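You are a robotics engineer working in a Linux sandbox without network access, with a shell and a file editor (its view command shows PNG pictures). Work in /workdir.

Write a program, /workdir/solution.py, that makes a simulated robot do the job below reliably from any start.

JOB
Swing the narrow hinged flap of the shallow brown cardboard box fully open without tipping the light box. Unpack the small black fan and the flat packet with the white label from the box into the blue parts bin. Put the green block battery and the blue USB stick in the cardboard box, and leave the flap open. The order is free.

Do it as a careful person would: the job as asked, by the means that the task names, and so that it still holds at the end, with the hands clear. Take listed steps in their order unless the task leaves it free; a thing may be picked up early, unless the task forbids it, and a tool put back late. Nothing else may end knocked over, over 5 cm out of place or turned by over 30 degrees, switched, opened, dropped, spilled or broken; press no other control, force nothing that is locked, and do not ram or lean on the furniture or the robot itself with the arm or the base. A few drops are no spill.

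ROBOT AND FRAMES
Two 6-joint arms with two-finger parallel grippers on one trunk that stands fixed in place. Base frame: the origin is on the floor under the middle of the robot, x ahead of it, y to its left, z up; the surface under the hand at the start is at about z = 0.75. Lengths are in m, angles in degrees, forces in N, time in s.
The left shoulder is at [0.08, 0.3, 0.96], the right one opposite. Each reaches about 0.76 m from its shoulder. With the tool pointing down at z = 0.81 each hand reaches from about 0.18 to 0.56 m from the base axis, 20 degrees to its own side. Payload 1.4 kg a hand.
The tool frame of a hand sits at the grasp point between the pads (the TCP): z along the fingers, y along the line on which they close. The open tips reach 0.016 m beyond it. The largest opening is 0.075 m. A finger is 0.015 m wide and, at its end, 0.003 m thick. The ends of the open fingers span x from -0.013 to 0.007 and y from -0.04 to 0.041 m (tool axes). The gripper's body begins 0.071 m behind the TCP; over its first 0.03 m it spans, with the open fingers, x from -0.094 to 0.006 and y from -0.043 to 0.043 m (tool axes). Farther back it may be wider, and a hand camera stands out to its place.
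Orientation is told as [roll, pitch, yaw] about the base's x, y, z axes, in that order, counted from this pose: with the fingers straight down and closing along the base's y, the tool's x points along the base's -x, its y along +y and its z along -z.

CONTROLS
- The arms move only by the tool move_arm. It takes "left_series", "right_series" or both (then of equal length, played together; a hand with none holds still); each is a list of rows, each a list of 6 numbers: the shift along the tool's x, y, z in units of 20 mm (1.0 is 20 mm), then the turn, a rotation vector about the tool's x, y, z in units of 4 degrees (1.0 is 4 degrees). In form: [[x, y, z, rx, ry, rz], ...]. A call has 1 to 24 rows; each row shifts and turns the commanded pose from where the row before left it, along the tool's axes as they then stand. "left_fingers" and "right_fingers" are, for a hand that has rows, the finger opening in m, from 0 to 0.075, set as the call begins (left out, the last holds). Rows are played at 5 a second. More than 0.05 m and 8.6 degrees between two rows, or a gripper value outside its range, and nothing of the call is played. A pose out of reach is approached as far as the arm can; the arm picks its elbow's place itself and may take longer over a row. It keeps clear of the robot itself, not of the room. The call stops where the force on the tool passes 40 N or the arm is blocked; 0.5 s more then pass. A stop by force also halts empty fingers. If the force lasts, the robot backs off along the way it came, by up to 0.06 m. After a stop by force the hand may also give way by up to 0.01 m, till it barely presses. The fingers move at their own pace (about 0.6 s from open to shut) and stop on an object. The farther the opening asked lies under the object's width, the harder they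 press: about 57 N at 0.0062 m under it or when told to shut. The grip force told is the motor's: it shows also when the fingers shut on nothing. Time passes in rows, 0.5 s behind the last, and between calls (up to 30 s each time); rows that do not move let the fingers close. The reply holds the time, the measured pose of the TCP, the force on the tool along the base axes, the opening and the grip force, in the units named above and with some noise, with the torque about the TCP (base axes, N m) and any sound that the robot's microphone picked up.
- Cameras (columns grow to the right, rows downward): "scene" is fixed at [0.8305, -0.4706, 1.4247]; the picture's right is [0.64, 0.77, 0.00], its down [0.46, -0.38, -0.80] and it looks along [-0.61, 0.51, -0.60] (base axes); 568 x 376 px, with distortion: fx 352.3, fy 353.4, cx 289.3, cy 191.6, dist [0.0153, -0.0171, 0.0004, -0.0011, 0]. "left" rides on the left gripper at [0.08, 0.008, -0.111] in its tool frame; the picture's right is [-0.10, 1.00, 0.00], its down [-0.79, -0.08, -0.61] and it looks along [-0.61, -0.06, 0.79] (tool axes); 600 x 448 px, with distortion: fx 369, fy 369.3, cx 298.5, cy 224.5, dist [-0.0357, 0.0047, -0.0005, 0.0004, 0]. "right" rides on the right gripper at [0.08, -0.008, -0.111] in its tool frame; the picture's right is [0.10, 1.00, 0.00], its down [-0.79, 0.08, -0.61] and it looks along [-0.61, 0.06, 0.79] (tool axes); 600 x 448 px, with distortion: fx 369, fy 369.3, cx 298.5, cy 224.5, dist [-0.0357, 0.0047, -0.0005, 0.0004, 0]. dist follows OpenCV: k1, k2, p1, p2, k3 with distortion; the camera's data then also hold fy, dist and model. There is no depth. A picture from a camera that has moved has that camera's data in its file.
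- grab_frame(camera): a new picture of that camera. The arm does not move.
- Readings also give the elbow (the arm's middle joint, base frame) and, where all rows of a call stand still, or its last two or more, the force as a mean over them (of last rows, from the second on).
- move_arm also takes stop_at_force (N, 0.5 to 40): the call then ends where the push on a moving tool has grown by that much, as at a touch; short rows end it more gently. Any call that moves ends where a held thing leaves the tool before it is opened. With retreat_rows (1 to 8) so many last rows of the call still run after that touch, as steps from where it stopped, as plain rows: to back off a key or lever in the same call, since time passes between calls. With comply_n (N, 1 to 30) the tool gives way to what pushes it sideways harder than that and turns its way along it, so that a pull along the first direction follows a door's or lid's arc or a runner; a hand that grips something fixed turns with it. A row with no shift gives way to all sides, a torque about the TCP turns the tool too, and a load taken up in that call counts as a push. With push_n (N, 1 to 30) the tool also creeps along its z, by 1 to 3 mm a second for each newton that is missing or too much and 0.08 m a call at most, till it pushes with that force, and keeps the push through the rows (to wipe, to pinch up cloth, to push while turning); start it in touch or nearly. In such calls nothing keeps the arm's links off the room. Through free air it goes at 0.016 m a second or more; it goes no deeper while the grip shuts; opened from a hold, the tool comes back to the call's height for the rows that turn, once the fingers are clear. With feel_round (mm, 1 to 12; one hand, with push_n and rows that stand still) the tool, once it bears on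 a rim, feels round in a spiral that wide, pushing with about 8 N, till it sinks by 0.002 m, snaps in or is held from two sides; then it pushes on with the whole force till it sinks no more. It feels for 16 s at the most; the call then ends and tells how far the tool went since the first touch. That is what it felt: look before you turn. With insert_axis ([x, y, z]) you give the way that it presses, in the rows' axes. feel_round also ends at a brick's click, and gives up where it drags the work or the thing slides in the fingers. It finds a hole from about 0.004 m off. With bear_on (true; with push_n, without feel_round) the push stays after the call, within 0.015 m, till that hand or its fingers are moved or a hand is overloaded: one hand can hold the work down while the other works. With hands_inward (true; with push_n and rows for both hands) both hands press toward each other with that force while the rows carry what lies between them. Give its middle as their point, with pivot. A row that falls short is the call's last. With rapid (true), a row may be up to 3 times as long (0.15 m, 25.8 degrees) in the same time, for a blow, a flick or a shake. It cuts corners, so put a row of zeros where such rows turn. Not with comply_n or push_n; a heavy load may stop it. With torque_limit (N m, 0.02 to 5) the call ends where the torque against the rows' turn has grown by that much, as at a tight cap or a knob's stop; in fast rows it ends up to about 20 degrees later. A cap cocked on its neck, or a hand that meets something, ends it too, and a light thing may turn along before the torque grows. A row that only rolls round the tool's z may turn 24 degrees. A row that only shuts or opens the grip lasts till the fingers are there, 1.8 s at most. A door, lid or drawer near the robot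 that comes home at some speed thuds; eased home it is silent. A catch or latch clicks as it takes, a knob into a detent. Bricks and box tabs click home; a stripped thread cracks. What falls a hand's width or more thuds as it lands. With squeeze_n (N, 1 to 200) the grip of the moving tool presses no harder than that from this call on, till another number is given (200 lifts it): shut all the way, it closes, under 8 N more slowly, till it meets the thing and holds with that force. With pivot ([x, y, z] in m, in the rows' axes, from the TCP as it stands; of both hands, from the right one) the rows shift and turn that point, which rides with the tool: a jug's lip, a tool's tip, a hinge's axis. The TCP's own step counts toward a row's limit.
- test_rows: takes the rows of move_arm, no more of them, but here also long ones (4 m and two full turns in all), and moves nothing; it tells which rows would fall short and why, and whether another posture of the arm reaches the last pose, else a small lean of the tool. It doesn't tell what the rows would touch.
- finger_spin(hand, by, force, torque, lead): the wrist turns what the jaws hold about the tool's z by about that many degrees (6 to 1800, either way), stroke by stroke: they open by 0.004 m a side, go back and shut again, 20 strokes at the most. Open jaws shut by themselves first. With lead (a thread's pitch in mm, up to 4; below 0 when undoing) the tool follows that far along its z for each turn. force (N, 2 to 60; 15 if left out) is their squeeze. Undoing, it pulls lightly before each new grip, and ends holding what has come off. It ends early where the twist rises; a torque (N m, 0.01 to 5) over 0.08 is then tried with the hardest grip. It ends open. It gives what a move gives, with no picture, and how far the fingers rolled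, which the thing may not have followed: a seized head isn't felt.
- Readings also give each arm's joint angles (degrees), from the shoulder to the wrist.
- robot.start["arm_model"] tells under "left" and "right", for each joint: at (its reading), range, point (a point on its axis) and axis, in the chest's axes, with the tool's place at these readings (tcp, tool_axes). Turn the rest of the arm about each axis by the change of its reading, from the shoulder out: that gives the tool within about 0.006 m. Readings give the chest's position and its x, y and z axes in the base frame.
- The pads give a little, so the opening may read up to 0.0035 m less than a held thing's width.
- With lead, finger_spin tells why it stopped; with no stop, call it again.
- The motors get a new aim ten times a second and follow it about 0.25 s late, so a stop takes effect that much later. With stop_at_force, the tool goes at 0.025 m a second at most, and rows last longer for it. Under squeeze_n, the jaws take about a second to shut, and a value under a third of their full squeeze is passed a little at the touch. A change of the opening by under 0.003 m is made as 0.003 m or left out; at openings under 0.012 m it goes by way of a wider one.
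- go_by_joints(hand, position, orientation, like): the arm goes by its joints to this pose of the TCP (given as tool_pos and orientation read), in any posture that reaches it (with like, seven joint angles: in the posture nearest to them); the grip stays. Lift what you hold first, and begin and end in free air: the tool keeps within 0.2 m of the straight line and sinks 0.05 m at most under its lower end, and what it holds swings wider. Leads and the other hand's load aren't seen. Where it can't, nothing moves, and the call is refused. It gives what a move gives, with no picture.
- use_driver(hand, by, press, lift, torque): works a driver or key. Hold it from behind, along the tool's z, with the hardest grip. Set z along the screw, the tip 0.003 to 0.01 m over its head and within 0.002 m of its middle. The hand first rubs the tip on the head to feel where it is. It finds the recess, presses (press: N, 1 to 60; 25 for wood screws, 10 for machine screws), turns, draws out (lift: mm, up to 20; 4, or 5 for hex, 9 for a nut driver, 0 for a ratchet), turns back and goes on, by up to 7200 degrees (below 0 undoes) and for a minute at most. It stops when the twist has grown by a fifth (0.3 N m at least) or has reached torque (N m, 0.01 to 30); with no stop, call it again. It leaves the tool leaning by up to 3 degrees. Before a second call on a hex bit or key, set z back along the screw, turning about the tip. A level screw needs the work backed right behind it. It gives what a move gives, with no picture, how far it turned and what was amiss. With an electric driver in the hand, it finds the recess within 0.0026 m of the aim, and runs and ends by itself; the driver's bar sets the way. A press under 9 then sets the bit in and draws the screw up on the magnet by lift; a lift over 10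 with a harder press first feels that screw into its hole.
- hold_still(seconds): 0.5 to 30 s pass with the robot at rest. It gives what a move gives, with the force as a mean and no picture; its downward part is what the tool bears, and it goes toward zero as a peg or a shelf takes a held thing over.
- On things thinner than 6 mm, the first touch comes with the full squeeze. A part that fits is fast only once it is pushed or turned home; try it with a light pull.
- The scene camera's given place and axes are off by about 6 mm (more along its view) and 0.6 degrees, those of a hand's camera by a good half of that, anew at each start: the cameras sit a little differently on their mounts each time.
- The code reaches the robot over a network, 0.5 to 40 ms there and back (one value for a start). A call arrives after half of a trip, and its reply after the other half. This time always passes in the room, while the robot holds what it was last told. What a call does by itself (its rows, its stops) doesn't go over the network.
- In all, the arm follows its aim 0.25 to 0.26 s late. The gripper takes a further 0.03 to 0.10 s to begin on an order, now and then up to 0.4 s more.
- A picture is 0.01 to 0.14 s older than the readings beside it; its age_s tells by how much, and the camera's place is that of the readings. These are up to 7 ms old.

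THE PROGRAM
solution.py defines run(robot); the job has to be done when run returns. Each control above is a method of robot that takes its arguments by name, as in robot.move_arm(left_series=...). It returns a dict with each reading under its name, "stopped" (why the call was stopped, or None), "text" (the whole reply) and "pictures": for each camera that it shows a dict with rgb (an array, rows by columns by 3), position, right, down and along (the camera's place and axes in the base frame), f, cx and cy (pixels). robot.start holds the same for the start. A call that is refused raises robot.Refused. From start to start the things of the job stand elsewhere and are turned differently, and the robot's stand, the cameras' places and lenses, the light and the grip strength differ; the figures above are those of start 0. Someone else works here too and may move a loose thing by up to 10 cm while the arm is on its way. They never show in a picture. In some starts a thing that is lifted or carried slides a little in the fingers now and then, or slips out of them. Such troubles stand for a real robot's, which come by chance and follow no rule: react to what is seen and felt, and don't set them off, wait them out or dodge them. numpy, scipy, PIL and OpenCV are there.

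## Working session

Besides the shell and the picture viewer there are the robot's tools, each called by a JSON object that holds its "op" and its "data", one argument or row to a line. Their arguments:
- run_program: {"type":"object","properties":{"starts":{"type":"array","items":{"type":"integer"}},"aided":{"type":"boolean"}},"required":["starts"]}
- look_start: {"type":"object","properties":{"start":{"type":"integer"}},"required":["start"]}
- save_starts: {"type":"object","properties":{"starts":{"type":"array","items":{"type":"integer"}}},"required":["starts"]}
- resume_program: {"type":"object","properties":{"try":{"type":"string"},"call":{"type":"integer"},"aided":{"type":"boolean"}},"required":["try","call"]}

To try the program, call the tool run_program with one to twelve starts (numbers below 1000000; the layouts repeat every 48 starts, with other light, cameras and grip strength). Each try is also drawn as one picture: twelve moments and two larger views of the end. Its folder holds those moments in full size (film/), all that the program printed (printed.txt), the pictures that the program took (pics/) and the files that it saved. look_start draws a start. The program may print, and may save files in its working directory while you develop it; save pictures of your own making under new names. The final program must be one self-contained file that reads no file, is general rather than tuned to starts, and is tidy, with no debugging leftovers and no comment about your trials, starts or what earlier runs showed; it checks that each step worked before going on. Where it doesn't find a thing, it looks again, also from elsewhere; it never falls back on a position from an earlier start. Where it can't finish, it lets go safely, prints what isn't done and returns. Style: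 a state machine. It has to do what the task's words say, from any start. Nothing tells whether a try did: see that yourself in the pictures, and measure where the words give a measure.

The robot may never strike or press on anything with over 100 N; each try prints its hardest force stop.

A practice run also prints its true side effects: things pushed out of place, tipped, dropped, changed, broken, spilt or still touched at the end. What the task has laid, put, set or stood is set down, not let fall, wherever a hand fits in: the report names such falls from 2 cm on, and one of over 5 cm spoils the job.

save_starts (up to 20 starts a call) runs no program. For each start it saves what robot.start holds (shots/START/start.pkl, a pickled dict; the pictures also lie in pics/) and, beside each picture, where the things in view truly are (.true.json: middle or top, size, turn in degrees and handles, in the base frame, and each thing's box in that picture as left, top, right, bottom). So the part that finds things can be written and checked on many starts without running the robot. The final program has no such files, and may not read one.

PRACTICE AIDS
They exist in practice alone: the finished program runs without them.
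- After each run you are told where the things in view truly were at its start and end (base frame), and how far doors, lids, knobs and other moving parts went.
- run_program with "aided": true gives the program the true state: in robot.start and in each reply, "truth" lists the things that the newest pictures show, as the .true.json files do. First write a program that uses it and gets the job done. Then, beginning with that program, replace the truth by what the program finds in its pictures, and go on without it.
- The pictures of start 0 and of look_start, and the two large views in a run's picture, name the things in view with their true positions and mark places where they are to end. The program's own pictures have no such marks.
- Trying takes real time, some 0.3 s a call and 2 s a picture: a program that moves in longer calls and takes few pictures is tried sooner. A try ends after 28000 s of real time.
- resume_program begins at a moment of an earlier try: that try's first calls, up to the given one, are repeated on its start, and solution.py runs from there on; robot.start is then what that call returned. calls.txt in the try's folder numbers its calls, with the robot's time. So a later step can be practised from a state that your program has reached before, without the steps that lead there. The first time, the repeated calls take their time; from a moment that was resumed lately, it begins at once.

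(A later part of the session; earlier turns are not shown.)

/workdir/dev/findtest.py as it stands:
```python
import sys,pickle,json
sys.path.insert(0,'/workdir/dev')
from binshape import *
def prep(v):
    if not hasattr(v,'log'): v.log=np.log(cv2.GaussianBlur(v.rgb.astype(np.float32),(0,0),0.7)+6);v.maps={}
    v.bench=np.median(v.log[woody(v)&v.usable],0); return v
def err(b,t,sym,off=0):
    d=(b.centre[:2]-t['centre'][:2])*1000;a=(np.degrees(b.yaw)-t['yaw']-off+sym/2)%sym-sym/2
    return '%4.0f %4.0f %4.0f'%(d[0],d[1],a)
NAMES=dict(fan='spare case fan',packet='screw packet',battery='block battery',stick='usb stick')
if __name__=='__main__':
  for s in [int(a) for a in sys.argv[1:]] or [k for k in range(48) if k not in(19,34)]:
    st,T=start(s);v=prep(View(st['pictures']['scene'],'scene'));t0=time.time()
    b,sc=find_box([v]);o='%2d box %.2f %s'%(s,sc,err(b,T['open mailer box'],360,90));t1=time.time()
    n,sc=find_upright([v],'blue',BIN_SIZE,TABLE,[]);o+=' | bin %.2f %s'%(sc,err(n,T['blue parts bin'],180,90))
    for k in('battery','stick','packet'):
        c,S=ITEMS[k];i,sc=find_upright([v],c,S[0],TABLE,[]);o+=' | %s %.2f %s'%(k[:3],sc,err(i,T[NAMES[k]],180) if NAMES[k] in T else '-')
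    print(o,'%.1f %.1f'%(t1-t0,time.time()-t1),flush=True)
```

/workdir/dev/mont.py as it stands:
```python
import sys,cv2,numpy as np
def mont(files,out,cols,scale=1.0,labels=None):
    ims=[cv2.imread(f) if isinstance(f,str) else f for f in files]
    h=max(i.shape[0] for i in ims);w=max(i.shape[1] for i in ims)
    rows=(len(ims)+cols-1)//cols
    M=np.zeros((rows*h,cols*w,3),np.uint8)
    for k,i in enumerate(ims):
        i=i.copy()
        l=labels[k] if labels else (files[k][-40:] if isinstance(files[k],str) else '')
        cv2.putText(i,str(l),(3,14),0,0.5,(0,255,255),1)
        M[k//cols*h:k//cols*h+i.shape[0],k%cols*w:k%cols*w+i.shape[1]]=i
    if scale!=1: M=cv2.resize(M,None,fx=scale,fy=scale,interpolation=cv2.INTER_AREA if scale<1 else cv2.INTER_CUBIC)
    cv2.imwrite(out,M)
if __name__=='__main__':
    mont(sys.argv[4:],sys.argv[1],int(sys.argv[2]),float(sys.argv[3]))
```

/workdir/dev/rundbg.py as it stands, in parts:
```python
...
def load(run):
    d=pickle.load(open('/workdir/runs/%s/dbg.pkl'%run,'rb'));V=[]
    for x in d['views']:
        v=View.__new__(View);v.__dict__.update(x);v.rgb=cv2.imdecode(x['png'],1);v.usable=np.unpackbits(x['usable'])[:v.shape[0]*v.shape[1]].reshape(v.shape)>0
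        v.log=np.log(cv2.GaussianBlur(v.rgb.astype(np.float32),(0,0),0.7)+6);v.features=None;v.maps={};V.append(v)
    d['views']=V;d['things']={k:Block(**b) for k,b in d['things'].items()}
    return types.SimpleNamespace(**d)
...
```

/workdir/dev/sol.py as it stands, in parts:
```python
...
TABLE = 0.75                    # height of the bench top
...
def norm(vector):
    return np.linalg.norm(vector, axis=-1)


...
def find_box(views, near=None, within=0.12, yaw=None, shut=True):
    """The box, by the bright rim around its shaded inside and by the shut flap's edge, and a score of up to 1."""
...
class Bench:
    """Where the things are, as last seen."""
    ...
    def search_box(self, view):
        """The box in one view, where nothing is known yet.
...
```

{"op": "run_program", "data": {
  "starts": [77,99,71,50,61,73],
  "aided": true
}}

```text
start 77: the program ran to its end; ended at 434 s after 168 calls; force stops 0; side effects: none; picture: runs/027_start77/film.png
truly, at the start (base frame, m): mailer flap middle [0.246, -0.504, 0.784], turned to 190.0 degrees (shut 190.0, open 0.0); spare case fan middle [0.24, -0.476, 0.766], turned -133.0 degrees; blue parts bin middle [0.518, -0.042, 0.812], turned -119.0 degrees; screw packet middle [0.29, -0.438, 0.76], turned -45.0 degrees; block battery middle [0.297, -0.191, 0.774], turned -153.0 degrees; open mailer box top [0.276, -0.453, 0.754], turned -135.0 degrees; usb stick middle [0.415, -0.289, 0.754], turned 133.0 degrees; usb plug middle [0.185, -0.585, 0.754], turned 160.0 degrees; open desktop computer middle [0.041, -0.605, 0.919], turned 154.0 degrees; open mailer box middle [0.276, -0.453, 0.765], turned -133.0 degrees; usb lead middle [0.348, -0.543, 0.768]; memory module middle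 [-0.01, -0.602, 1.001], turned 154.0 degrees; grey network lead middle [0.333, -0.611, 0.755]; keyboard and mouse receiver middle [0.191, -0.702, 1.039], turned 154.0 degrees; grey network lead middle [0.342, -0.635, 0.756]; grey network lead middle [0.336, -0.669, 0.757]
truly, at the end (base frame, m): mailer flap middle [0.214, -0.548, 0.771], turned to 2.3 degrees (shut 190.0, open 0.0); spare case fan middle [0.482, -0.043, 0.766], turned 62.0 degrees; blue parts bin middle [0.517, -0.042, 0.812], turned -119.0 degrees; screw packet middle [0.539, -0.092, 0.76], turned -28.0 degrees; block battery middle [0.281, -0.475, 0.778], turned -124.0 degrees; open mailer box top [0.258, -0.459, 0.754], turned -126.0 degrees; usb stick middle [0.216, -0.434, 0.758], turned -154.0 degrees; open mailer box middle [0.258, -0.459, 0.765], turned -124.0 degrees; usb lead middle [0.313, -0.577, 0.762]; grey network lead middle [0.333, -0.611, 0.755]; usb plug middle [0.147, -0.583, 0.757], turned 132.0 degrees; keyboard and mouse receiver middle [0.191, -0.702, 1.039], turned 154.0 degrees; open desktop computer middle [0.041, -0.605, 0.919], turned 154.0 degrees; grey network lead middle [0.342, -0.635, 0.756]; far usb plug middle [0.479, -0.5, 0.754], turned 30.0 degrees; memory module middle [0.474, -0.361, 0.752], turned -43.0 degrees
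truly, parts that move: mailer flap turns from 190 (shut) to 0 (open) degrees: 190 at the start, 0.7 to 190 on the way, 2.3 at the end; dock erase button slides from 0 (shut) to 2 (open) mm: -0 at the start, -0 to -0 on the way, -0 at the end; top desk pedestal drawer slides from 0 (shut) to 455 (open) mm: 0 at the start, 0 to 0 on the way, 0 at the end; dock test button slides from 0 (shut) to 2 (open) mm: -0 at the start, -0 to -0 on the way, -0 at the end; dock clone button slides from 0 (shut) to 2 (open) mm: -0 at the start, -0 to -0 on the way, -0 at the end
done

start 99: the program ran to its end; ended at 333 s after 68 calls; force stops 0; side effects: computer was pushed out of place; computer is still touched; picture: runs/027_start99/film.png
truly, at the start (base frame, m): mailer flap middle [0.21, -0.469, 0.784], turned to 190.0 degrees (shut 190.0, open 0.0); spare case fan middle [0.204, -0.441, 0.766], turned -133.0 degrees; blue parts bin middle [0.528, -0.005, 0.812], turned -22.0 degrees; screw packet middle [0.255, -0.403, 0.76], turned -45.0 degrees; block battery middle [0.296, -0.154, 0.774], turned 63.0 degrees; open mailer box top [0.24, -0.417, 0.754], turned -135.0 degrees; usb stick middle [0.384, -0.285, 0.754], turned 23.0 degrees; cable tie middle [0.283, -0.684, 0.752], turned -67.0 degrees; monitor power cord middle [0.283, -0.805, 0.764]; grey network lead middle [0.322, -0.686, 0.755]; grey network lead middle [0.3, -0.634, 0.757]; grey network lead middle [0.306, -0.6, 0.756]; grey network lead middle [0.298, -0.576, 0.755]; computer power cord middle [0.407, -0.687, 0.772]; video lead middle [0.028, -0.782, 0.794]; usb plug middle [0.15, -0.549, 0.754], turned 160.0 degrees
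truly, at the end (base frame, m): mailer flap middle [0.21, -0.469, 0.784], turned to 190.0 degrees (shut 190.0, open 0.0); spare case fan middle [0.204, -0.441, 0.766], turned -133.0 degrees; blue parts bin middle [0.528, -0.005, 0.812], turned -22.0 degrees; screw packet middle [0.255, -0.403, 0.76], turned -45.0 degrees; block battery middle [0.296, -0.154, 0.774], turned 63.0 degrees; open mailer box top [0.24, -0.417, 0.754], turned -135.0 degrees; usb stick middle [0.384, -0.285, 0.754], turned 23.0 degrees; usb lead middle [0.313, -0.508, 0.768]; grey network lead middle [0.306, -0.615, 0.768]; grey network lead middle [0.31, -0.581, 0.759]; grey network lead middle [0.3, -0.563, 0.756]; grey network lead middle [0.332, -0.679, 0.777]; open desktop computer middle [0.034, -0.491, 0.917], turned 164.0 degrees; computer power cord middle [0.412, -0.67, 0.782]; usb plug middle [0.15, -0.549, 0.754], turned 160.0 degrees; cable tie middle [0.283, -0.684, 0.752], turned -67.0 degrees
truly, parts that move: mailer flap turns from 190 (shut) to 0 (open) degrees: 190 at the start, 190 to 190 on the way, 190 at the end
survey: the box is not to be seen
survey: the box is not to be seen
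survey: the box is not to be seen
survey: the box is not to be seen
survey: the right hand was stopped: stopped in row 13 (right hand): the arm was blocked (upper arm on something outside); the commanded pose is now the measured one
the right hand stays where it is: the right hand was stopped: stopped in row 8 (right hand): the arm was blocked (upper arm on something outside); the commanded pose is now the measured one
not done: flap, fan, packet, battery, stick

start 71: the program ran to its end; ended at 462 s after 180 calls; force stops 0; side effects: none; picture: runs/027_start71/film.png
truly, at the start (base frame, m): mailer flap middle [0.246, -0.504, 0.784], turned to 190.0 degrees (shut 190.0, open 0.0); spare case fan middle [0.24, -0.476, 0.766], turned -133.0 degrees; blue parts bin middle [0.525, -0.036, 0.812], turned -59.0 degrees; screw packet middle [0.29, -0.438, 0.76], turned -45.0 degrees; block battery middle [0.292, -0.163, 0.774], turned 42.0 degrees; open mailer box top [0.276, -0.453, 0.754], turned -135.0 degrees; usb stick middle [0.414, -0.232, 0.754], turned -139.0 degrees; usb plug middle [0.185, -0.585, 0.754], turned 160.0 degrees; open desktop computer middle [0.041, -0.605, 0.919], turned 154.0 degrees; open mailer box middle [0.276, -0.453, 0.765], turned -133.0 degrees; usb lead middle [0.348, -0.543, 0.768]; memory module middle [-0.01, -0.602, 1.001], turned 154.0 degrees; grey network lead middle [0.333, -0.611, 0.755]; grey network lead middle [0.342, -0.635, 0.756]; grey network lead middle [0.336, -0.669, 0.757]; hard drive middle [-0.062, -0.515, 1.009], turned 154.0 degrees
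truly, at the end (base frame, m): mailer flap middle [0.214, -0.547, 0.771], turned to 3.1 degrees (shut 190.0, open 0.0); spare case fan middle [0.472, -0.065, 0.766], turned -149.0 degrees; blue parts bin middle [0.525, -0.036, 0.812], turned -59.0 degrees; screw packet middle [0.565, -0.043, 0.76], turned -150.0 degrees; block battery middle [0.259, -0.459, 0.778], turned -101.0 degrees; open mailer box top [0.263, -0.46, 0.754], turned -129.0 degrees; usb stick middle [0.306, -0.502, 0.758], turned -128.0 degrees; open mailer box middle [0.263, -0.46, 0.765], turned -127.0 degrees; usb lead middle [0.311, -0.579, 0.762]; grey network lead middle [0.333, -0.611, 0.755]; usb plug middle [0.146, -0.582, 0.757], turned 129.0 degrees; open desktop computer middle [0.041, -0.605, 0.919], turned 154.0 degrees; grey network lead middle [0.342, -0.635, 0.756]; far usb plug middle [0.477, -0.501, 0.754], turned 30.0 degrees; memory module middle [0.474, -0.361, 0.752], turned -43.0 degrees; grey network lead middle [0.336, -0.669, 0.757]
truly, parts that move: mailer flap turns from 190 (shut) to 0 (open) degrees: 190 at the start, 3 to 190 on the way, 3.1 at the end; dock erase button slides from 0 (shut) to 2 (open) mm: -0 at the start, -0 to -0 on the way, -0 at the end; dock test button slides from 0 (shut) to 2 (open) mm: -0 at the start, -0 to -0 on the way, -0 at the end; dock clone button slides from 0 (shut) to 2 (open) mm: -0 at the start, -0 to -0 on the way, -0 at the end
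done

start 50: the program ran to its end; ended at 574 s after 214 calls; force stops 0; side effects: none; picture: runs/027_start50/film.png
truly, at the start (base frame, m): mailer flap middle [0.63, -0.233, 0.784], turned to 190.0 degrees (shut 190.0, open 0.0); spare case fan middle [0.606, -0.217, 0.766], turned -88.0 degrees; blue parts bin middle [0.488, 0.271, 0.812], turned -86.0 degrees; screw packet middle [0.615, -0.155, 0.76], turned 0.0 degrees; block battery middle [0.465, 0.032, 0.774], turned 12.0 degrees; open mailer box top [0.615, -0.175, 0.754], turned -90.0 degrees; usb stick middle [0.578, 0.039, 0.754], turned -149.0 degrees; hard drive middle [0.42, -0.458, 1.009], turned -161.0 degrees; open desktop computer middle [0.557, -0.448, 0.919], turned -161.0 degrees; memory module middle [0.518, -0.482, 1.001], turned -161.0 degrees; open mailer box middle [0.615, -0.175, 0.765], turned -88.0 degrees; usb plug middle [0.644, -0.333, 0.754], turned -155.0 degrees; usb lead middle [0.73, -0.188, 0.768]; keyboard and mouse receiver middle [0.731, -0.411, 1.039], turned -161.0 degrees; grey network lead middle [0.768, -0.246, 0.755]; cross screwdriver middle [0.685, 0.245, 0.765], turned -86.0 degrees
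truly, at the end (base frame, m): mailer flap middle [0.637, -0.274, 0.771], turned to 1.8 degrees (shut 190.0, open 0.0); spare case fan middle [0.427, 0.267, 0.766], turned -85.0 degrees; blue parts bin middle [0.488, 0.271, 0.812], turned -86.0 degrees; screw packet middle [0.52, 0.275, 0.76], turned 5.0 degrees; block battery middle [0.569, -0.18, 0.778], turned 33.0 degrees; open mailer box top [0.619, -0.176, 0.754], turned -89.0 degrees; usb stick middle [0.65, -0.193, 0.758], turned -147.0 degrees; hard drive middle [0.42, -0.458, 1.009], turned -161.0 degrees; memory module middle [0.518, -0.482, 1.001], turned -161.0 degrees; open desktop computer middle [0.557, -0.448, 0.919], turned -161.0 degrees; open mailer box middle [0.619, -0.176, 0.765], turned -87.0 degrees; usb plug middle [0.615, -0.358, 0.758], turned 179.0 degrees; keyboard and mouse receiver middle [0.731, -0.411, 1.039], turned -161.0 degrees
truly, parts that move: mailer flap turns from 190 (shut) to 0 (open) degrees: 190 at the start, -0 to 190 on the way, 1.8 at the end; disc tray slides from 0 (shut) to 90 (open) mm: 0 at the start, 0 to 0 on the way, 0 at the end; dock erase button slides from 0 (shut) to 2 (open) mm: -0 at the start, -0 to -0 on the way, -0 at the end; dock test button slides from 0 (shut) to 2 (open) mm: -0 at the start, -0 to -0 on the way, -0 at the end; dock clone button slides from 0 (shut) to 2 (open) mm: -0 at the start, -0 to -0 on the way, -0 at the end
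done

start 61: the program ran to its end; ended at 544 s after 195 calls; force stops 0; side effects: none; picture: runs/027_start61/film.png
truly, at the start (base frame, m): mailer flap middle [0.21, -0.469, 0.784], turned to 190.0 degrees (shut 190.0, open 0.0); spare case fan middle [0.204, -0.441, 0.766], turned -133.0 degrees; blue parts bin middle [0.478, -0.003, 0.812], turned -130.0 degrees; screw packet middle [0.255, -0.403, 0.76], turned -45.0 degrees; block battery middle [0.264, -0.247, 0.774], turned 77.0 degrees; open mailer box top [0.24, -0.417, 0.754], turned -135.0 degrees; usb stick middle [0.327, -0.243, 0.754], turned 49.0 degrees; cable tie middle [0.283, -0.684, 0.752], turned -67.0 degrees; monitor power cord middle [0.283, -0.805, 0.764]; grey network lead middle [0.322, -0.686, 0.755]; grey network lead middle [0.3, -0.634, 0.757]; grey network lead middle [0.306, -0.6, 0.756]; grey network lead middle [0.298, -0.576, 0.755]; video lead middle [0.028, -0.782, 0.794]; computer power cord middle [0.407, -0.687, 0.772]; usb plug middle [0.15, -0.549, 0.754], turned 160.0 degrees
truly, at the end (base frame, m): mailer flap middle [0.193, -0.493, 0.771], turned to 2.2 degrees (shut 190.0, open 0.0); spare case fan middle [0.412, -0.021, 0.766], turned 139.0 degrees; blue parts bin middle [0.456, -0.057, 0.812], turned -130.0 degrees; screw packet middle [0.491, -0.088, 0.76], turned 51.0 degrees; block battery middle [0.233, -0.385, 0.778], turned -51.0 degrees; open mailer box top [0.262, -0.421, 0.754], turned -143.0 degrees; usb stick middle [0.283, -0.447, 0.758], turned -51.0 degrees; open mailer box middle [0.262, -0.421, 0.765], turned -141.0 degrees; usb lead middle [0.277, -0.545, 0.761]; grey network lead middle [0.298, -0.576,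 0.755]; grey network lead middle [0.306, -0.6, 0.756]; usb plug middle [0.111, -0.55, 0.757], turned 140.0 degrees; far usb plug middle [0.442, -0.475, 0.754], turned 32.0 degrees; grey network lead middle [0.3, -0.634, 0.757]; open desktop computer middle [0.006, -0.569, 0.919], turned 154.0 degrees; memory module middle [0.439, -0.325, 0.752], turned -43.0 degrees
truly, parts that move: mailer flap turns from 190 (shut) to 0 (open) degrees: 190 at the start, -0 to 190 on the way, 2.2 at the end; dock erase button slides from 0 (shut) to 2 (open) mm: -0 at the start, -0 to -0 on the way, -0 at the end; dock test button slides from 0 (shut) to 2 (open) mm: -0 at the start, -0 to -0 on the way, -0 at the end; dock clone button slides from 0 (shut) to 2 (open) mm: -0 at the start, -0 to -0 on the way, -0 at the end
survey: no free way for the right hand
done

start 73: the program ran to its end; ended at 595 s after 211 calls; force stops 0; side effects: none; picture: runs/027_start73/film.png
truly, at the start (base frame, m): mailer flap middle [0.63, -0.233, 0.784], turned to 190.0 degrees (shut 190.0, open 0.0); spare case fan middle [0.606, -0.217, 0.766], turned -88.0 degrees; blue parts bin middle [0.498, 0.262, 0.812], turned 25.0 degrees; screw packet middle [0.615, -0.155, 0.76], turned 0.0 degrees; block battery middle [0.432, -0.032, 0.774], turned -49.0 degrees; open mailer box top [0.615, -0.175, 0.754], turned -90.0 degrees; usb stick middle [0.502, -0.013, 0.754], turned -42.0 degrees; hard drive middle [0.42, -0.458, 1.009], turned -161.0 degrees; open desktop computer middle [0.557, -0.448, 0.919], turned -161.0 degrees; memory module middle [0.518, -0.482, 1.001], turned -161.0 degrees; usb plug middle [0.644, -0.333, 0.754], turned -155.0 degrees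; open mailer box middle [0.615, -0.175, 0.765], turned -88.0 degrees; usb lead middle [0.73, -0.188, 0.768]; grey network lead middle [0.768, -0.246, 0.755]; cross screwdriver middle [0.685, 0.245, 0.765], turned -86.0 degrees; grey network lead middle [0.791, -0.258, 0.756]
truly, at the end (base frame, m): mailer flap middle [0.637, -0.272, 0.771], turned to 1.8 degrees (shut 190.0, open 0.0); spare case fan middle [0.474, 0.317, 0.766], turned -155.0 degrees; blue parts bin middle [0.498, 0.262, 0.812], turned 25.0 degrees; screw packet middle [0.476, 0.22, 0.76], turned -156.0 degrees; block battery middle [0.556, -0.179, 0.778], turned -87.0 degrees; open mailer box top [0.619, -0.174, 0.754], turned -89.0 degrees; usb stick middle [0.624, -0.181, 0.758], turned -58.0 degrees; hard drive middle [0.42, -0.458, 1.009], turned -161.0 degrees; disc tray middle [0.404, -0.461, 0.844], slid to 0.0 (shut 0.0, open 0.09); memory module middle [0.518, -0.482, 1.001], turned -161.0 degrees; open desktop computer middle [0.557, -0.448, 0.919], turned -161.0 degrees; open mailer box middle [0.619, -0.174, 0.765], turned -87.0 degrees; usb plug middle [0.617, -0.359, 0.758], turned -176.0 degrees
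truly, parts that move: mailer flap turns from 190 (shut) to 0 (open) degrees: 190 at the start, -0 to 190 on the way, 1.8 at the end; disc tray slides from 0 (shut) to 90 (open) mm: 0 at the start, 0 to 0 on the way, 0 at the end; dock test button slides from 0 (shut) to 2 (open) mm: -0 at the start, -0 to -0 on the way, -0 at the end; dock erase button slides from 0 (shut) to 2 (open) mm: -0 at the start, -0 to -0 on the way, -0 at the end; dock clone button slides from 0 (shut) to 2 (open) mm: -0 at the start, -0 to -0 on the way, -0 at the end
done
```

```bash
cd /workdir && for s in 99 77 71 50 61 73; do echo == $s; grep "first box\|see packet" runs/027_start$s/log.txt | awk -F'#' '{split($2,a," "); if (a[1]<70) print}' | grep -B1 "first box" | grep -v '^--' | cut -c1-120; done; cat src/d_finding.py
```

```text
== 99
   2/6 #2   see packet [0] 0.66 [232 -415 756] yaw 133 [55 45 12] err [-23 -12 -4] 
   2/22 #2   first box scene 0.44 [217 -427 765] yaw -45 
  17/34 #4   see packet [1] 0.66 [265 -477 756] yaw 46 [55 45 12] err [10 -74 -4] 
  17/57 #4   first box left 0.38 [303 -483 765] yaw 131 
  28/67 #6   see packet [2] 0.48 [279 -475 756] yaw 136 [55 45 12] err [24 -72 -4] 
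  28/74 #6   first box left 0.39 [291 -511 765] yaw -45 
  44/88 #9   see packet [3] 0.61 [246 -499 756] yaw 44 [55 45 12] err [-9 -96 -4] 
  44/96 #9   first box left 0.37 [263 -531 765] yaw -46 
  62/110 #12   see packet [4] 0.33 [588 -368 756] yaw 137 [55 45 12] err [333 35 -4] 
  62/116 #12   first box left 0.21 [736 -356 765] yaw -45 
  72/128 #14   see packet [5] 0.37 [404 -340 756] yaw 176 [55 45 12] err [149 63 -4] 
  72/134 #14   first box left 0.24 [302 -576 765] yaw 45 
  83/145 #17   see packet [6] 0.43 [364 -291 756] yaw 174 [55 45 12] err [109 112 -4] 
  83/151 #17   first box scene 0.26 [565 -391 765] yaw -47 
  92/159 #19   see packet [7] 0.27 [487 -602 756] yaw 46 [55 45 12] err [232 -199 -4] 
  92/164 #19   first box left 0.24 [731 -360 765] yaw -45 
 106/178 #22   see packet [8] 0.63 [249 -494 756] yaw 46 [55 45 12] err [-6 -91 -4] 
 106/198 #22   first box left 0.33 [252 -511 765] yaw -45 
 123/214 #25   see packet [9] 0.67 [267 -479 756] yaw 46 [55 45 12] err [12 -76 -4] 
 123/232 #25   first box left 0.41 [307 -485 765] yaw 131 
 134/240 #27   see packet [10] 0.40 [738 -103 756] yaw 79 [55 45 12] err [483 300 -4] 
 134/247 #27   first box left 0.32 [751 -291 765] yaw 47 
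 143/256 #29   see packet [11] 0.31 [406 -338 756] yaw 174 [55 45 12] err [151 65 -4] 
 143/262 #29   first box left 0.28 [287 -511 765] yaw -45 
 154/272 #32   see packet [12] 0.62 [233 -415 756] yaw 135 [55 45 12] err [-22 -12 -4] 
 154/279 #32   first box scene 0.40 [217 -426 765] yaw -45 
 165/288 #34   see packet [13] 0.64 [280 -506 756] yaw 44 [55 45 12] err [25 -103 -4] 
 165/296 #34   first box left 0.36 [276 -516 765] yaw -46 
 176/305 #36   see packet [14] 0.33 [413 -343 756] yaw 0 [55 45 12] err [158 60 -4] 
 176/314 #36   first box left 0.23 [745 -364 765] yaw -46 
 186/323 #38   see packet [15] 0.63 [269 -479 756] yaw 46 [55 45 12] err [14 -76 -4] 
 186/342 #38   first box left 0.36 [262 -489 765] yaw -45 
 197/354 #40   see packet [16] 0.34 [496 -117 760] yaw 158 [55 45 12] err [241 286 0] 
 197/361 #40   first box left 0.25 [735 -352 765] yaw -44 
 213/382 #43   see packet [17] 0.61 [251 -481 756] yaw 131 [55 45 12] err [-4 -78 -4] 
 213/390 #43   first box left 0.29 [266 -519 765] yaw -47 
 222/403 #45   see packet [18] 0.42 [362 -291 756] yaw 63 [55 45 12] err [107 112 -4] 
 222/411 #45   first box scene 0.26 [566 -391 765] yaw -46 
 233/420 #47   see packet [19] 0.60 [261 -493 756] yaw 38 [55 45 12] err [6 -90 -4] 
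 233/428 #47   first box left 0.27 [256 -503 765] yaw -49 
 245/445 #49   see packet [20] 0.61 [246 -489 756] yaw 46 [55 45 12] err [-9 -86 -4] 
 245/451 #49   first box left 0.35 [249 -506 765] yaw -45 
 254/462 #51   see packet [21] 0.60 [257 -495 756] yaw 46 [55 45 12] err [2 -92 -4] 
 254/468 #51   first box left 0.35 [242 -495 765] yaw -45 
 268/480 #54   see packet [22] 0.40 [749 -123 756] yaw 69 [55 45 12] err [494 280 -4] 
 268/487 #54   first box left 0.23 [731 -357 765] yaw -44 
 282/506 #57   see packet [23] 0.46 [253 -490 756] yaw 44 [55 45 12] err [-2 -87 -4] 
 282/512 #57   first box left 0.30 [582 -448 765] yaw -47 
 290/520 #59   see packet [24] 0.27 [449 -297 756] yaw 63 [55 45 12] err [194 106 -4] 
 290/526 #59   first box scene 0.26 [565 -391 765] yaw -47 
 299/533 #61   see packet [25] 0.71 [596 -266 756] yaw 176 [55 45 12] err [341 137 -4] 
 299/544 #61   first box left 0.26 [585 -446 765] yaw -48 
 310/556 #63   see packet [26] 0.61 [240 -477 756] yaw 132 [55 45 12] err [-15 -74 -4] 
 310/567 #63   first box left 0.44 [221 -475 765] yaw -45 
== 77
   2/8 #2   see packet [0] 0.78 [314 -424 756] yaw 133 [55 45 12] err [24 14 -4] 
   2/23 #2   first box scene 0.58 [300 -439 765] yaw -43 [24 14 0]
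  15/35 #4   see packet [1] 0.80 [290 -407 756] yaw 133 [55 45 12] err [0 31 -4] 
  15/58 #4   first box left 0.47 [284 -416 765] yaw -43 [8 37 0]
== 71
   2/7 #2   see packet [0] 0.62 [286 -459 756] yaw 133 [55 45 12] err [-4 -21 -4] 
   2/23 #2   first box scene 0.44 [269 -470 765] yaw -44 [-7 -17 0]
  17/37 #4   see packet [1] 0.81 [293 -421 756] yaw 133 [55 45 12] err [3 17 -4] 
  17/60 #4   first box left 0.55 [281 -434 765] yaw -42 [5 19 0]
== 50
   2/8 #2   see packet [0] 0.75 [618 -134 756] yaw 177 [55 45 12] err [3 21 -4] 
   2/24 #2   first box scene 0.58 [617 -155 765] yaw 1 [2 20 0]
  17/37 #4   see packet [1] 0.72 [632 -168 756] yaw 176 [55 45 12] err [17 -13 -4] 
  17/62 #4   first box left 0.51 [624 -186 765] yaw 1 [9 -11 0]
== 61
   2/7 #2   see packet [0] 0.67 [244 -426 756] yaw 132 [55 45 12] err [-11 -23 -4] 
   2/30 #2   first box scene 0.35 [227 -436 765] yaw -46 
  16/43 #4   see packet [1] 0.70 [277 -448 756] yaw 132 [55 45 12] err [22 -45 -4] 
  16/55 #4   first box left 0.39 [289 -486 765] yaw -45 
  27/66 #6   see packet [2] 0.72 [281 -428 756] yaw 133 [55 45 12] err [26 -25 -4] 
  27/74 #6   first box left 0.43 [268 -443 765] yaw -45 
  45/94 #10   see packet [3] 0.67 [244 -426 756] yaw 132 [55 45 12] err [-11 -23 -4] 
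  45/101 #10   first box scene 0.35 [227 -436 765] yaw -46 
  60/116 #13   see packet [4] 0.61 [272 -481 756] yaw 46 [55 45 12] err [17 -78 -4] 
  60/123 #13   first box left 0.35 [296 -499 765] yaw 138 
  75/136 #16   see packet [5] 0.60 [525 -591 756] yaw 137 [55 45 12] err [270 -188 -4] 
  75/145 #16   first box left 0.21 [612 -433 765] yaw -47 
  85/155 #18   see packet [6] 0.76 [282 -438 756] yaw 133 [55 45 12] err [27 -35 -4] 
  85/175 #18   first box left 0.44 [296 -477 765] yaw -44 
== 73
   2/7 #2   see packet [0] 0.73 [615 -147 756] yaw 180 [55 45 12] err [0 8 -4] 
   2/30 #2   first box scene 0.61 [615 -166 765] yaw 1 [-0 9 0]
  17/43 #4   see packet [1] 0.62 [642 -198 756] yaw 0 [55 45 12] err [27 -43 -4] 
  17/56 #4   first box left 0.44 [636 -226 765] yaw 2 [21 -51 0]
# ---------------------------------------------------------------- finding things

BOX_SIZE = (0.21, 0.155, 0.03)          # x runs along the hinge, y from the hinge to the opposite wall
BIN_SIZE = (0.235, 0.148, 0.125)
FLOOR = 0.004                           # thickness of either one's bottom
HINGE = np.array([0.0, -0.079, 0.014])  # in the box's frame
FLAP_SHUT, FLAP_OPEN = rad(13), rad(203)
FLAP_ENDS = np.array([[-0.095, 0.032], [0.105, 0.052]])     # place along the hinge, and width there
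HUB = 0.0118                            # radius of the fan's label
BENCH = np.array([[0.1, -0.65], [0.75, 0.6]])               # where things are searched for

# What each item looks like: its colour, and its body's size in each way that it can rest.
ITEMS = {"fan": ("dark", [(0.06, 0.06, 0.025), (0.06, 0.025, 0.06)]),
         "packet": ("white", [(0.055, 0.045, 0.012)]),
         "battery": ("green", [(0.026, 0.018, 0.045), (0.045, 0.026, 0.018), (0.045, 0.018, 0.026)]),
         "stick": ("blue", [(0.044, 0.018, 0.009), (0.044, 0.009, 0.018)])}


def ramp(value, middle, width):
    return np.clip(0.5 + (value - middle) / width, 0, 1)


def colour_map(view, colour):
    """How surely each pixel has this colour, judged against the bench's own."""
    if not view.maps:
        red, green, blue = cv2.split(view.log - view.bench)
        light, bluish, greenish = (red + green + blue) / 3, blue - red, green - (red + blue) / 2
        view.maps = {
            "blue": ramp(bluish, 0.74, 0.16),
            "green": ramp(greenish, 0.11, 0.08) * ramp(bluish, 0.75, -0.1) * ramp(light, -1.7, 0.2),
            "dark": ramp(light, -0.8, -0.3) * ramp(bluish, 0.85, -0.2) * ramp(bluish, 0.0, 0.2),
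            "white": ramp(light, -0.2, 0.2) * ramp(bluish, 0.24, 0.16) * ramp(bluish, 0.8, -0.1),
            "wood": (ramp(bluish, 0.17, -0.1) * ramp(bluish, -0.55, 0.1) * ramp(np.abs(greenish), 0.09, -0.04)
                     * ramp(light, -1.2, 0.2))}
    return view.maps[colour]


def blobs(view, colour, length):
    """The colour's patches, filled in, less those too long for a thing of this length."""
    if (colour, length) not in view.maps:
        scale = view.lens[0, 0] / (view.position[2] - TABLE)
        found = colour_map(view, colour) * view.usable
        found = cv2.morphologyEx(found, cv2.MORPH_CLOSE, disc(max(1, round(0.0015 * scale))))
        if colour == "dark":                        # dark things run into shadows and cables
            gaps, _ = ndimage.label(found < 0.5)
            found[(np.bincount(gaps.ravel()) < (0.035 * scale) ** 2)[gaps] & (gaps > 0)] = 1
        else:
            solid = np.zeros(view.shape, np.uint8)
            for outline in cv2.findContours(np.uint8(found > 0.4), cv2.RETR_EXTERNAL, cv2.CHAIN_APPROX_SIMPLE)[0]:
                spread = cv2.minAreaRect(view.ground(outline[:, 0], TABLE + 0.03)[:, :2].astype(np.float32))[1]
                if length > 0.1 or max(spread) < length + 0.045:
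                    cv2.fillConvexPoly(solid, cv2.convexHull(outline), 1)
            found = np.maximum(found * cv2.dilate(solid, disc(1)), cv2.erode(solid, disc(1)))
        view.maps[colour, length] = found
    return view.maps[colour, length]


def visible(view, grid, height, screens):
    """Where the view shows this level plane, given upright blocks that stand in the way."""
    seen = grid.warp(view, view.usable.astype(np.uint8), height)
    seen[(grid.points(height) - view.position) @ view.axes[:, 2] < 0.02] = 0
    for block in screens:
        corners = block.corners()
        if corners[:, 2].max() > height:
            rise = np.clip(corners[:, 2:], height, view.position[2] - 0.02) - view.position[2]
            shadow = grid.pixel(view.position + (corners - view.position) * (height - view.position[2]) / rise)
            cv2.fillConvexPoly(seen, cv2.convexHull(np.round(shadow).astype(np.int32)), 0)
    return seen > 0


def merged(views, maps, known):
    """One map from those of several views, the near ones counting most; zero where nothing is seen."""
    weights = np.array([(view.position[2] - TABLE) ** -2 for view in views], np.float32)[:, None, None]
    return (weights * np.multiply(maps, known)).sum(0) / np.maximum((weights * known).sum(0), weights.min())


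def footprint(views, grid, colour, length, heights, screens):
    """1 where both the foot and the top of an upright thing would fall on its colour; -1 on bare ground."""
    maps, known = [], []
    for view in views:
        thing = blobs(view, colour, length)
        bare = sum(colour_map(view, other) for other in ("wood", "blue", "white") if other != colour)
        seen = np.array([visible(view, grid, height, screens) for height in heights])
        thing, bare = (seen * [grid.warp(view, image, height) for height in heights]
                       for image in (thing, np.minimum(bare, 1 - thing)))
        maps.append(thing.min(0) - bare.max(0))
        known.append(seen.all(0) | (maps[-1] < -0.5))
    return merged(views, maps, known)


def best_match(grid, layers, reach, yaws, near, within):
    """The score, place and yaw at which patterns fit their maps best; if asked, within reach of a place.

    A layer is a function that gives the map on a grid, and one that gives the pattern at level points.
    """
    half = np.ceil(reach / grid.step) * grid.step
    points = Grid([-half, -half], [half - 1e-9, half - 1e-9], grid.step).points(0.0)
    maps = [evidence(grid).astype(np.float32) for evidence, _ in layers]
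    away = 0.0 if near is None else norm(grid.points(0.0)[..., :2] - near[:2])
    far = np.float32(0.04 * np.tanh(away / 0.02) + (away > within))
    best = -np.inf, None, None
    for yaw in yaws:
        kernels = np.array([pattern(points @ spin(yaw), grid.step) for _, pattern in layers], np.float32)
        scores = sum(cv2.filter2D(image, -1, kernel, borderType=cv2.BORDER_CONSTANT)
                     for image, kernel in zip(maps, kernels / np.abs(kernels).sum()))
        _, score, _, pixel = cv2.minMaxLoc(scores - far)
        if score > best[0]:
            best = score, grid.world(pixel, TABLE)[:2], yaw
    return best


def search(layers, reach, steps, turns, near, within):
    """Match coarsely over the bench, or about a place, and then finely."""
    area = BENCH if near is None else near[:2] + np.array([[-1], [1]]) * (reach + within)
    spacing = min(rad(12), 3 * steps[0] / reach)
    _, place, yaw = best_match(Grid(*area, steps[0]), layers, reach, np.arange(*turns, spacing), near, within)
    grid = Grid(place - reach - 3 * steps[0], place + reach + 3 * steps[0], steps[1])
    return best_match(grid, layers, reach, yaw + np.linspace(-1.2, 1.2, 13) * spacing, near, within)


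def patch(points, size, step):
    """One inside a rectangle about the origin, zero outside it."""
    return ramp(np.abs(points[..., :2]), np.array(size[:2]) / 2, -step).prod(-1)


def hub_layer(views, height, screens):
    """The round white label amid the fan's dark blades."""
    def evidence(grid):
        maps = [grid.warp(view, colour_map(view, "white") - colour_map(view, "dark"), height) for view in views]
        return merged(views, maps, [visible(view, grid, height, screens) for view in views])

    def pattern(points, step):
        label, blades = (ramp(norm(points), radius, -step) for radius in (HUB, 1.5 * HUB))
        return label / label.sum() - (blades - label) / (blades - label).sum()

    return evidence, pattern


def find_upright(views, colour, size, foot, screens, near=None, within=0.12, hub=False):
    """The best place for an upright cuboid of this colour, and a score of up to 1."""
    ring, reach = 0.005 + 0.04 * size[0], norm(np.array(size[:2])) / 2 + 0.015
    heights = [foot + size[2]] if colour == "white" else [foot, foot + size[2]]     # only the label is white

    def pattern(points, step):
        body = patch(points, size, step)
        around = patch(points, np.add(size, 2 * ring), step) - body
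        return body / body.sum() - around / around.sum()

    layers = [(lambda grid: footprint(views, grid, colour, max(size), heights, screens), pattern)]
    if hub:
        layers.append(hub_layer(views, heights[-1], screens))
    steps = (0.005, 0.001) if size[0] > 0.1 else (0.002, 0.0005)
    score, place, yaw = search(layers, reach, steps, (0, np.pi), near, within)
    return Block.upright(place, yaw, size, foot), score


def relief(views, grid, height):
    """From -1 to 1: how much brighter than its surroundings each spot of cardboard or wood is."""
    maps, known = [], []
    for view in views:
        wood = (grid.warp(view, colour_map(view, "wood"), height) > 0.5) & visible(view, grid, height, [])
        light = grid.warp(view, view.log.mean(2), height)
        around, weight = (cv2.GaussianBlur(image, (0, 0), 0.005 / grid.step)
                          for image in (light * wood, wood.astype(np.float32)))
        maps.append(np.tanh((light - around / np.maximum(weight, 0.01)) / 0.06))
        known.append(wood)
    return merged(views, maps, known)


def edge(points, start, end, step):
    """A pattern that is bright to the right of a line, and dark to its left."""
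    run = np.subtract(end, start)
    along = (points[..., :2] - np.add(start, end) / 2) @ run / norm(run)
    across = (points[..., :2] - start) @ [run[1], -run[0]] / norm(run)
    width = 0.0015 + step / 2
    return (np.abs(along) < norm(run) / 2) * across / width * np.exp(-(across / width) ** 2 / 2)


def flap_edge(angle):
    """The ends of the flap's free edge in the box's frame."""
    return HINGE + np.c_[FLAP_ENDS[:, 0], np.outer(FLAP_ENDS[:, 1], [np.cos(angle), np.sin(angle)])]


def edge_layer(views, height, corners):
    return (lambda grid: relief(views, grid, height),
            lambda points, step: sum(edge(points, start, end, step) for start, end in zip(corners, corners[1:])))


def find_box(views, near=None, within=0.12, yaw=None, shut=True):
    """The box, by the bright rim around its shaded inside and by the shut flap's edge, and a score of up to 1."""
    rim = [(0.1005, -0.03), (0.1005, 0.0745), (-0.1005, 0.0745), (-0.1005, -0.06)]
    layers = [edge_layer(views, TABLE + BOX_SIZE[2], rim)]
    if shut:
        ends = flap_edge(FLAP_SHUT)
        layers.append(edge_layer(views, TABLE + BOX_SIZE[2] / 2 + ends[:, 2].mean(), ends[:, :2]))
    turns = (0, 2 * np.pi) if yaw is None else (yaw - rad(40), yaw + rad(40))
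    score, place, yaw = search(layers, 0.135, (0.002, 0.001), turns, near, within)
    return Block.upright(place, yaw, BOX_SIZE), score


def flap_fits(view, box, angles):
    """For each angle of the flap, how much of its free edge shows as a step in the picture's brightness."""
    ends = box.world([flap_edge(angle) for angle in angles])
    line = view.project(np.linspace(ends[:, 0], ends[:, 1], 44, axis=1)[:, 3:-3])
    across = (line[:, -1] - line[:, 0])[:, ::-1] * [1, -1]
    across = (across / norm(across)[:, None])[:, None]
    light = view.log.mean(2)
    seen = lookup(view.usable, line) > 0.5
    fits = []
    for shift in (-2, -1, 0, 1, 2):
        rises = np.diff([lookup(light, line + (shift + side) * across) for side in (-4.5, -1.5, 1.5, 4.5)], axis=0)
        step = rises[1] - (rises[0] + rises[2]) / 2         # soft shadows don't count
        fits.append(np.abs((np.tanh(step / 0.05) * seen).sum(1)) / np.maximum(seen.sum(1), 20) - 0.03 * abs(shift))
    return np.max(fits, 0)


def flap_angle(views, box, trust):
    """The flap's angle that the views agree on. Lying open, its edge is faint, so that angle gets some trust."""
    angles = np.arange(FLAP_SHUT, FLAP_OPEN + 0.01, rad(5))
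    fits = []
    for view in views:
        _, across, above = box.local(view.position) - HINGE
        edge_on = np.abs(angles - np.arctan2(above, across)) < rad(22)      # the edge then merges with the rim
        fits.append(np.where(edge_on, 0.7, flap_fits(view, box, angles)))
    return angles[np.argmax(np.min(fits, 0) + trust * (angles > FLAP_OPEN - rad(12)))]
```

```bash
cd /workdir && cat dev/rundbg.py dev/firstbox.py | head -80; grep -h "first box scene" runs/02[57]*/log.txt | awk '{print $6}' | sort | tr '\n' ' '
```

```text
import sys,pickle,types
sys.path.insert(0,'/workdir/dev')
from sol import *
from mont import mont
def load(run):
    d=pickle.load(open('/workdir/runs/%s/dbg.pkl'%run,'rb'));V=[]
    for x in d['views']:
        v=View.__new__(View);v.__dict__.update(x);v.rgb=cv2.imdecode(x['png'],1);v.usable=np.unpackbits(x['usable'])[:v.shape[0]*v.shape[1]].reshape(v.shape)>0
        v.log=np.log(cv2.GaussianBlur(v.rgb.astype(np.float32),(0,0),0.7)+6);v.features=None;v.maps={};V.append(v)
    d['views']=V;d['things']={k:Block(**b) for k,b in d['things'].items()}
    return types.SimpleNamespace(**d)
def bgr(v): return np.ascontiguousarray(v.rgb[...,::-1])
def draw(im,v,b,c=(0,0,255)):
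    p=v.project(b.corners())
    for i in range(8):
        for k in (1,2,4):
            if not i&k: cv2.line(im,tuple(np.int32(np.clip(p[i],-3000,3000)*16)),tuple(np.int32(np.clip(p[i|k],-3000,3000)*16)),c,1,16,4)
    return im
def top(v,c,half=(0.2,0.2),step=0.0008,h=TABLE+0.01):
    g=Grid(np.array(c[:2])-half,np.array(c[:2])+half,step);return np.ascontiguousarray(g.warp(v,bgr(v),h)[::-1])
if __name__=='__main__':
    d=load(sys.argv[1]);n=list(map(int,sys.argv[2:]));mont([bgr(d.views[k]) for k in n],'/workdir/v/a.png',3 if len(n)!=4 else 2,1,n)
import sys,glob,os,pickle;sys.path.insert(0,'/workdir/dev')
from findtest import *
import rundbg
def samples():
    if os.path.exists('/tmp/first.pkl'): return pickle.load(open('/tmp/first.pkl','rb'))
    out=[]
    for s in sorted(map(int,os.listdir('/workdir/shots'))):
        st,T=start(s);v=View(st['pictures']['scene'],'scene');out.append(('s%d'%s,v,T))
    for r in sorted(os.listdir('/workdir/runs')):
        try: d=rundbg.load(r)
        except Exception: continue
        if int(r[:3])<18 or 'truth' not in d.start or d.views[0].camera!='scene': continue
        T={}
        for t in d.start['truth']:
            if 'centre' in t: T[t['name']]=t
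        if int(r.split('start')[1])>=48: out.append((r,d.views[0],T))
    for n,v,T in out:
        wood=woody(v)&v.usable;v.bench=np.median(v.log[wood],0).astype(np.float32)
    pickle.dump(out,open('/tmp/first.pkl','wb'));return out
if __name__=='__main__':
    k=int(sys.argv[1])
    for n,v,T in samples()[k::2]:
        if 'open mailer box' not in T: B=Bench();p,ps=B.search('packet',[v],None);b,sc=B.search_box(v);print(n,'no truth %.2f'%sc,(b.local(p.centre)*1000).round(),round(np.degrees(b.yaw)));continue
        t=T['open mailer box'];box=Block.upright(t['centre'],rad(t['yaw']+90),BOX_SIZE)
        B=Bench();p,ps=B.search('packet',[v],None);off=(p.centre-T['screw packet']['centre'])*[1,1,0]
        b,sc=B.search_box(v);e=box.local(b.centre-off)*1000;dy=(np.degrees(b.yaw-box.yaw)+180)%360-180
        print(n,'yaw%4.0f'%np.degrees(box.yaw),'pk %.2f'%ps,(off[:2]*1000).round(),'box %.2f'%sc,e[:2].round(),'%.0f'%dy,flush=True)
0.26 0.26 0.26 0.31 0.34 0.35 0.35 0.35 0.40 0.41 0.41 0.42 0.42 0.42 0.43 0.44 0.44 0.44 0.44 0.52 0.54 0.54 0.55 0.58 0.58 0.58 0.61 0.65 0.70 0.70 0.71 0.72 0.72 0.72 0.74 
```

```bash
cd /workdir && export OMP_NUM_THREADS=1 && cat > dev/glance.py <<'E'
import sys,os;sys.path.insert(0,'/workdir/dev')
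from rundbg import *
TRUE={99:(.240,-.417,-45),61:(.240,-.417,-45),77:(.276,-.453,-45),71:(.276,-.453,-45),50:(.615,-.175,0),73:(.615,-.175,0)}
for s in map(int,sys.argv[1:]):
    d=load('027_start%d'%s);t=np.array(TRUE[s]);scene=d.views[0]
    scene.position,scene.axes=scene.told
    for v in d.views[1:(14 if s==99 else 7 if s==61 else 2)]:
        if v.camera!='left': continue
        v.position,v.axes=v.told
        b,sc=Bench().search_box(v);r,m=find_box([scene],b.centre,0.12,b.yaw)
        e=lambda b:'%s %4.0f'%(((b.centre[:2]-t[:2])*1000).round(),(np.degrees(b.yaw)-t[2]+180)%360-180)
        print(s,v.n,'tilt %2.0f'%np.degrees(np.arctan2(norm((v.position-b.centre)[:2]),v.position[2]-TABLE)),'hand %.2f'%sc,e(b),'| scene %.2f'%m,e(r),flush=True)
E
(python dev/glance.py 99 > /tmp/g1.txt &  python dev/glance.py 61 77 71 50 73 > /tmp/g2.txt; wait); cat /tmp/g1.txt /tmp/g2.txt; for r in runs/025_*; do echo -n "$r "; grep -h "first box scene" $r/log.txt | awk '{printf "%s %s %s %s| ", $6,$7,$8,$11}'; echo; done
```

```text
99 1 tilt 37 hand 0.38 [ 63. -66.]  176 | scene 0.18 [11. 24.]  176
99 2 tilt 49 hand 0.39 [ 51. -94.]    0 | scene 0.30 [-24.  -9.]   -0
99 3 tilt 50 hand 0.37 [  23. -114.]   -1 | scene 0.30 [-24.  -9.]   -0
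99 4 tilt 48 hand 0.21 [496.  61.]    0 | scene 0.18 [497. 135.]   -1
99 5 tilt 59 hand 0.24 [  62. -159.]   90 | scene 0.15 [ 152. -238.]   76
99 7 tilt 53 hand 0.24 [491.  57.]    0 | scene 0.18 [497. 135.]   -1
99 8 tilt 47 hand 0.33 [ 12. -94.]   -0 | scene 0.30 [-24.  -9.]   -0
99 9 tilt 41 hand 0.41 [ 67. -68.]  176 | scene 0.18 [11. 24.]  176
99 10 tilt 50 hand 0.32 [511. 126.]   92 | scene 0.18 [460. 135.]   91
99 11 tilt 51 hand 0.28 [ 47. -94.]    0 | scene 0.30 [-24.  -9.]   -0
99 13 tilt 57 hand 0.36 [ 36. -99.]   -1 | scene 0.30 [-24. -10.]    0
61 1 tilt 43 hand 0.39 [ 49. -69.]    0 | scene 0.23 [ 26. -56.]    1
61 2 tilt 45 hand 0.43 [ 28. -26.]    0 | scene 0.23 [ 26. -56.]    1
61 4 tilt 51 hand 0.35 [ 56. -82.] -177 | scene 0.19 [ 1. -9.] -173
61 5 tilt 55 hand 0.21 [372. -16.]   -2 | scene 0.18 [342.  22.]   -1
61 6 tilt 37 hand 0.44 [ 56. -60.]    1 | scene 0.23 [ 26. -56.]    1
77 1 tilt 53 hand 0.47 [ 8. 37.]    2 | scene 0.45 [23. 15.]    2
71 1 tilt 53 hand 0.55 [ 5. 19.]    3 | scene 0.31 [ -7. -17.]    1
50 1 tilt 43 hand 0.51 [  9. -11.]    1 | scene 0.45 [ 2. 20.]    1
73 1 tilt 44 hand 0.44 [ 21. -51.]    2 | scene 0.47 [0. 8.]    1
runs/025_start106 0.42 [236 -404 -44| 0.42 [236 -404 -43| 0.41 [236 -404 -43| 0.42 [236 -404 -43| 0.31 [236 -403 -44| 
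runs/025_start54 0.72 [283 -456 -43| 0.71 [283 -455 -43| 0.72 [283 -455 -43| 0.70 [283 -456 -43| 
runs/025_start57 0.72 [556 -127 3| 0.74 [556 -127 3| 
runs/025_start60 0.65 [514 -173 2| 
runs/025_start71 0.44 [269 -470 -44| 
runs/025_start74 0.70 [456 -126 2| 
runs/025_start77 0.58 [300 -439 -43| 0.54 [300 -439 -43| 0.55 [300 -439 -43| 0.52 [300 -439 -43| 0.54 [299 -438 -43| 
runs/025_start99 0.44 [217 -427 -45| 0.43 [217 -426 -44| 0.41 [217 -427 -44| 0.34 [217 -426 -44| 0.35 [216 -426 -45| 
```

```bash
cd /workdir && export OMP_NUM_THREADS=1 && (timeout 550 python dev/firstbox.py 0 > /tmp/f0.txt & timeout 550 python dev/firstbox.py 1 > /tmp/f1.txt; wait); cat /tmp/f0.txt /tmp/f1.txt | grep -o "box 0\...\|truth 0\..." | awk '{print $2}' | sort | tr '\n' ' '
```

```text
0.34 0.44 0.45 0.45 0.45 0.50 0.51 0.52 0.56 0.58 0.58 0.59 0.59 0.59 0.60 0.61 0.62 0.62 0.62 0.62 0.63 0.63 0.63 0.64 0.65 0.67 0.67 0.68 0.68 0.68 0.69 0.69 0.70 0.70 0.70 0.71 0.71 0.71 0.71 0.71 0.71 0.71 0.72 0.72 0.72 0.72 0.72 0.72 0.72 0.73 0.74 0.75 0.75 0.76 0.76 0.76 0.77 
```

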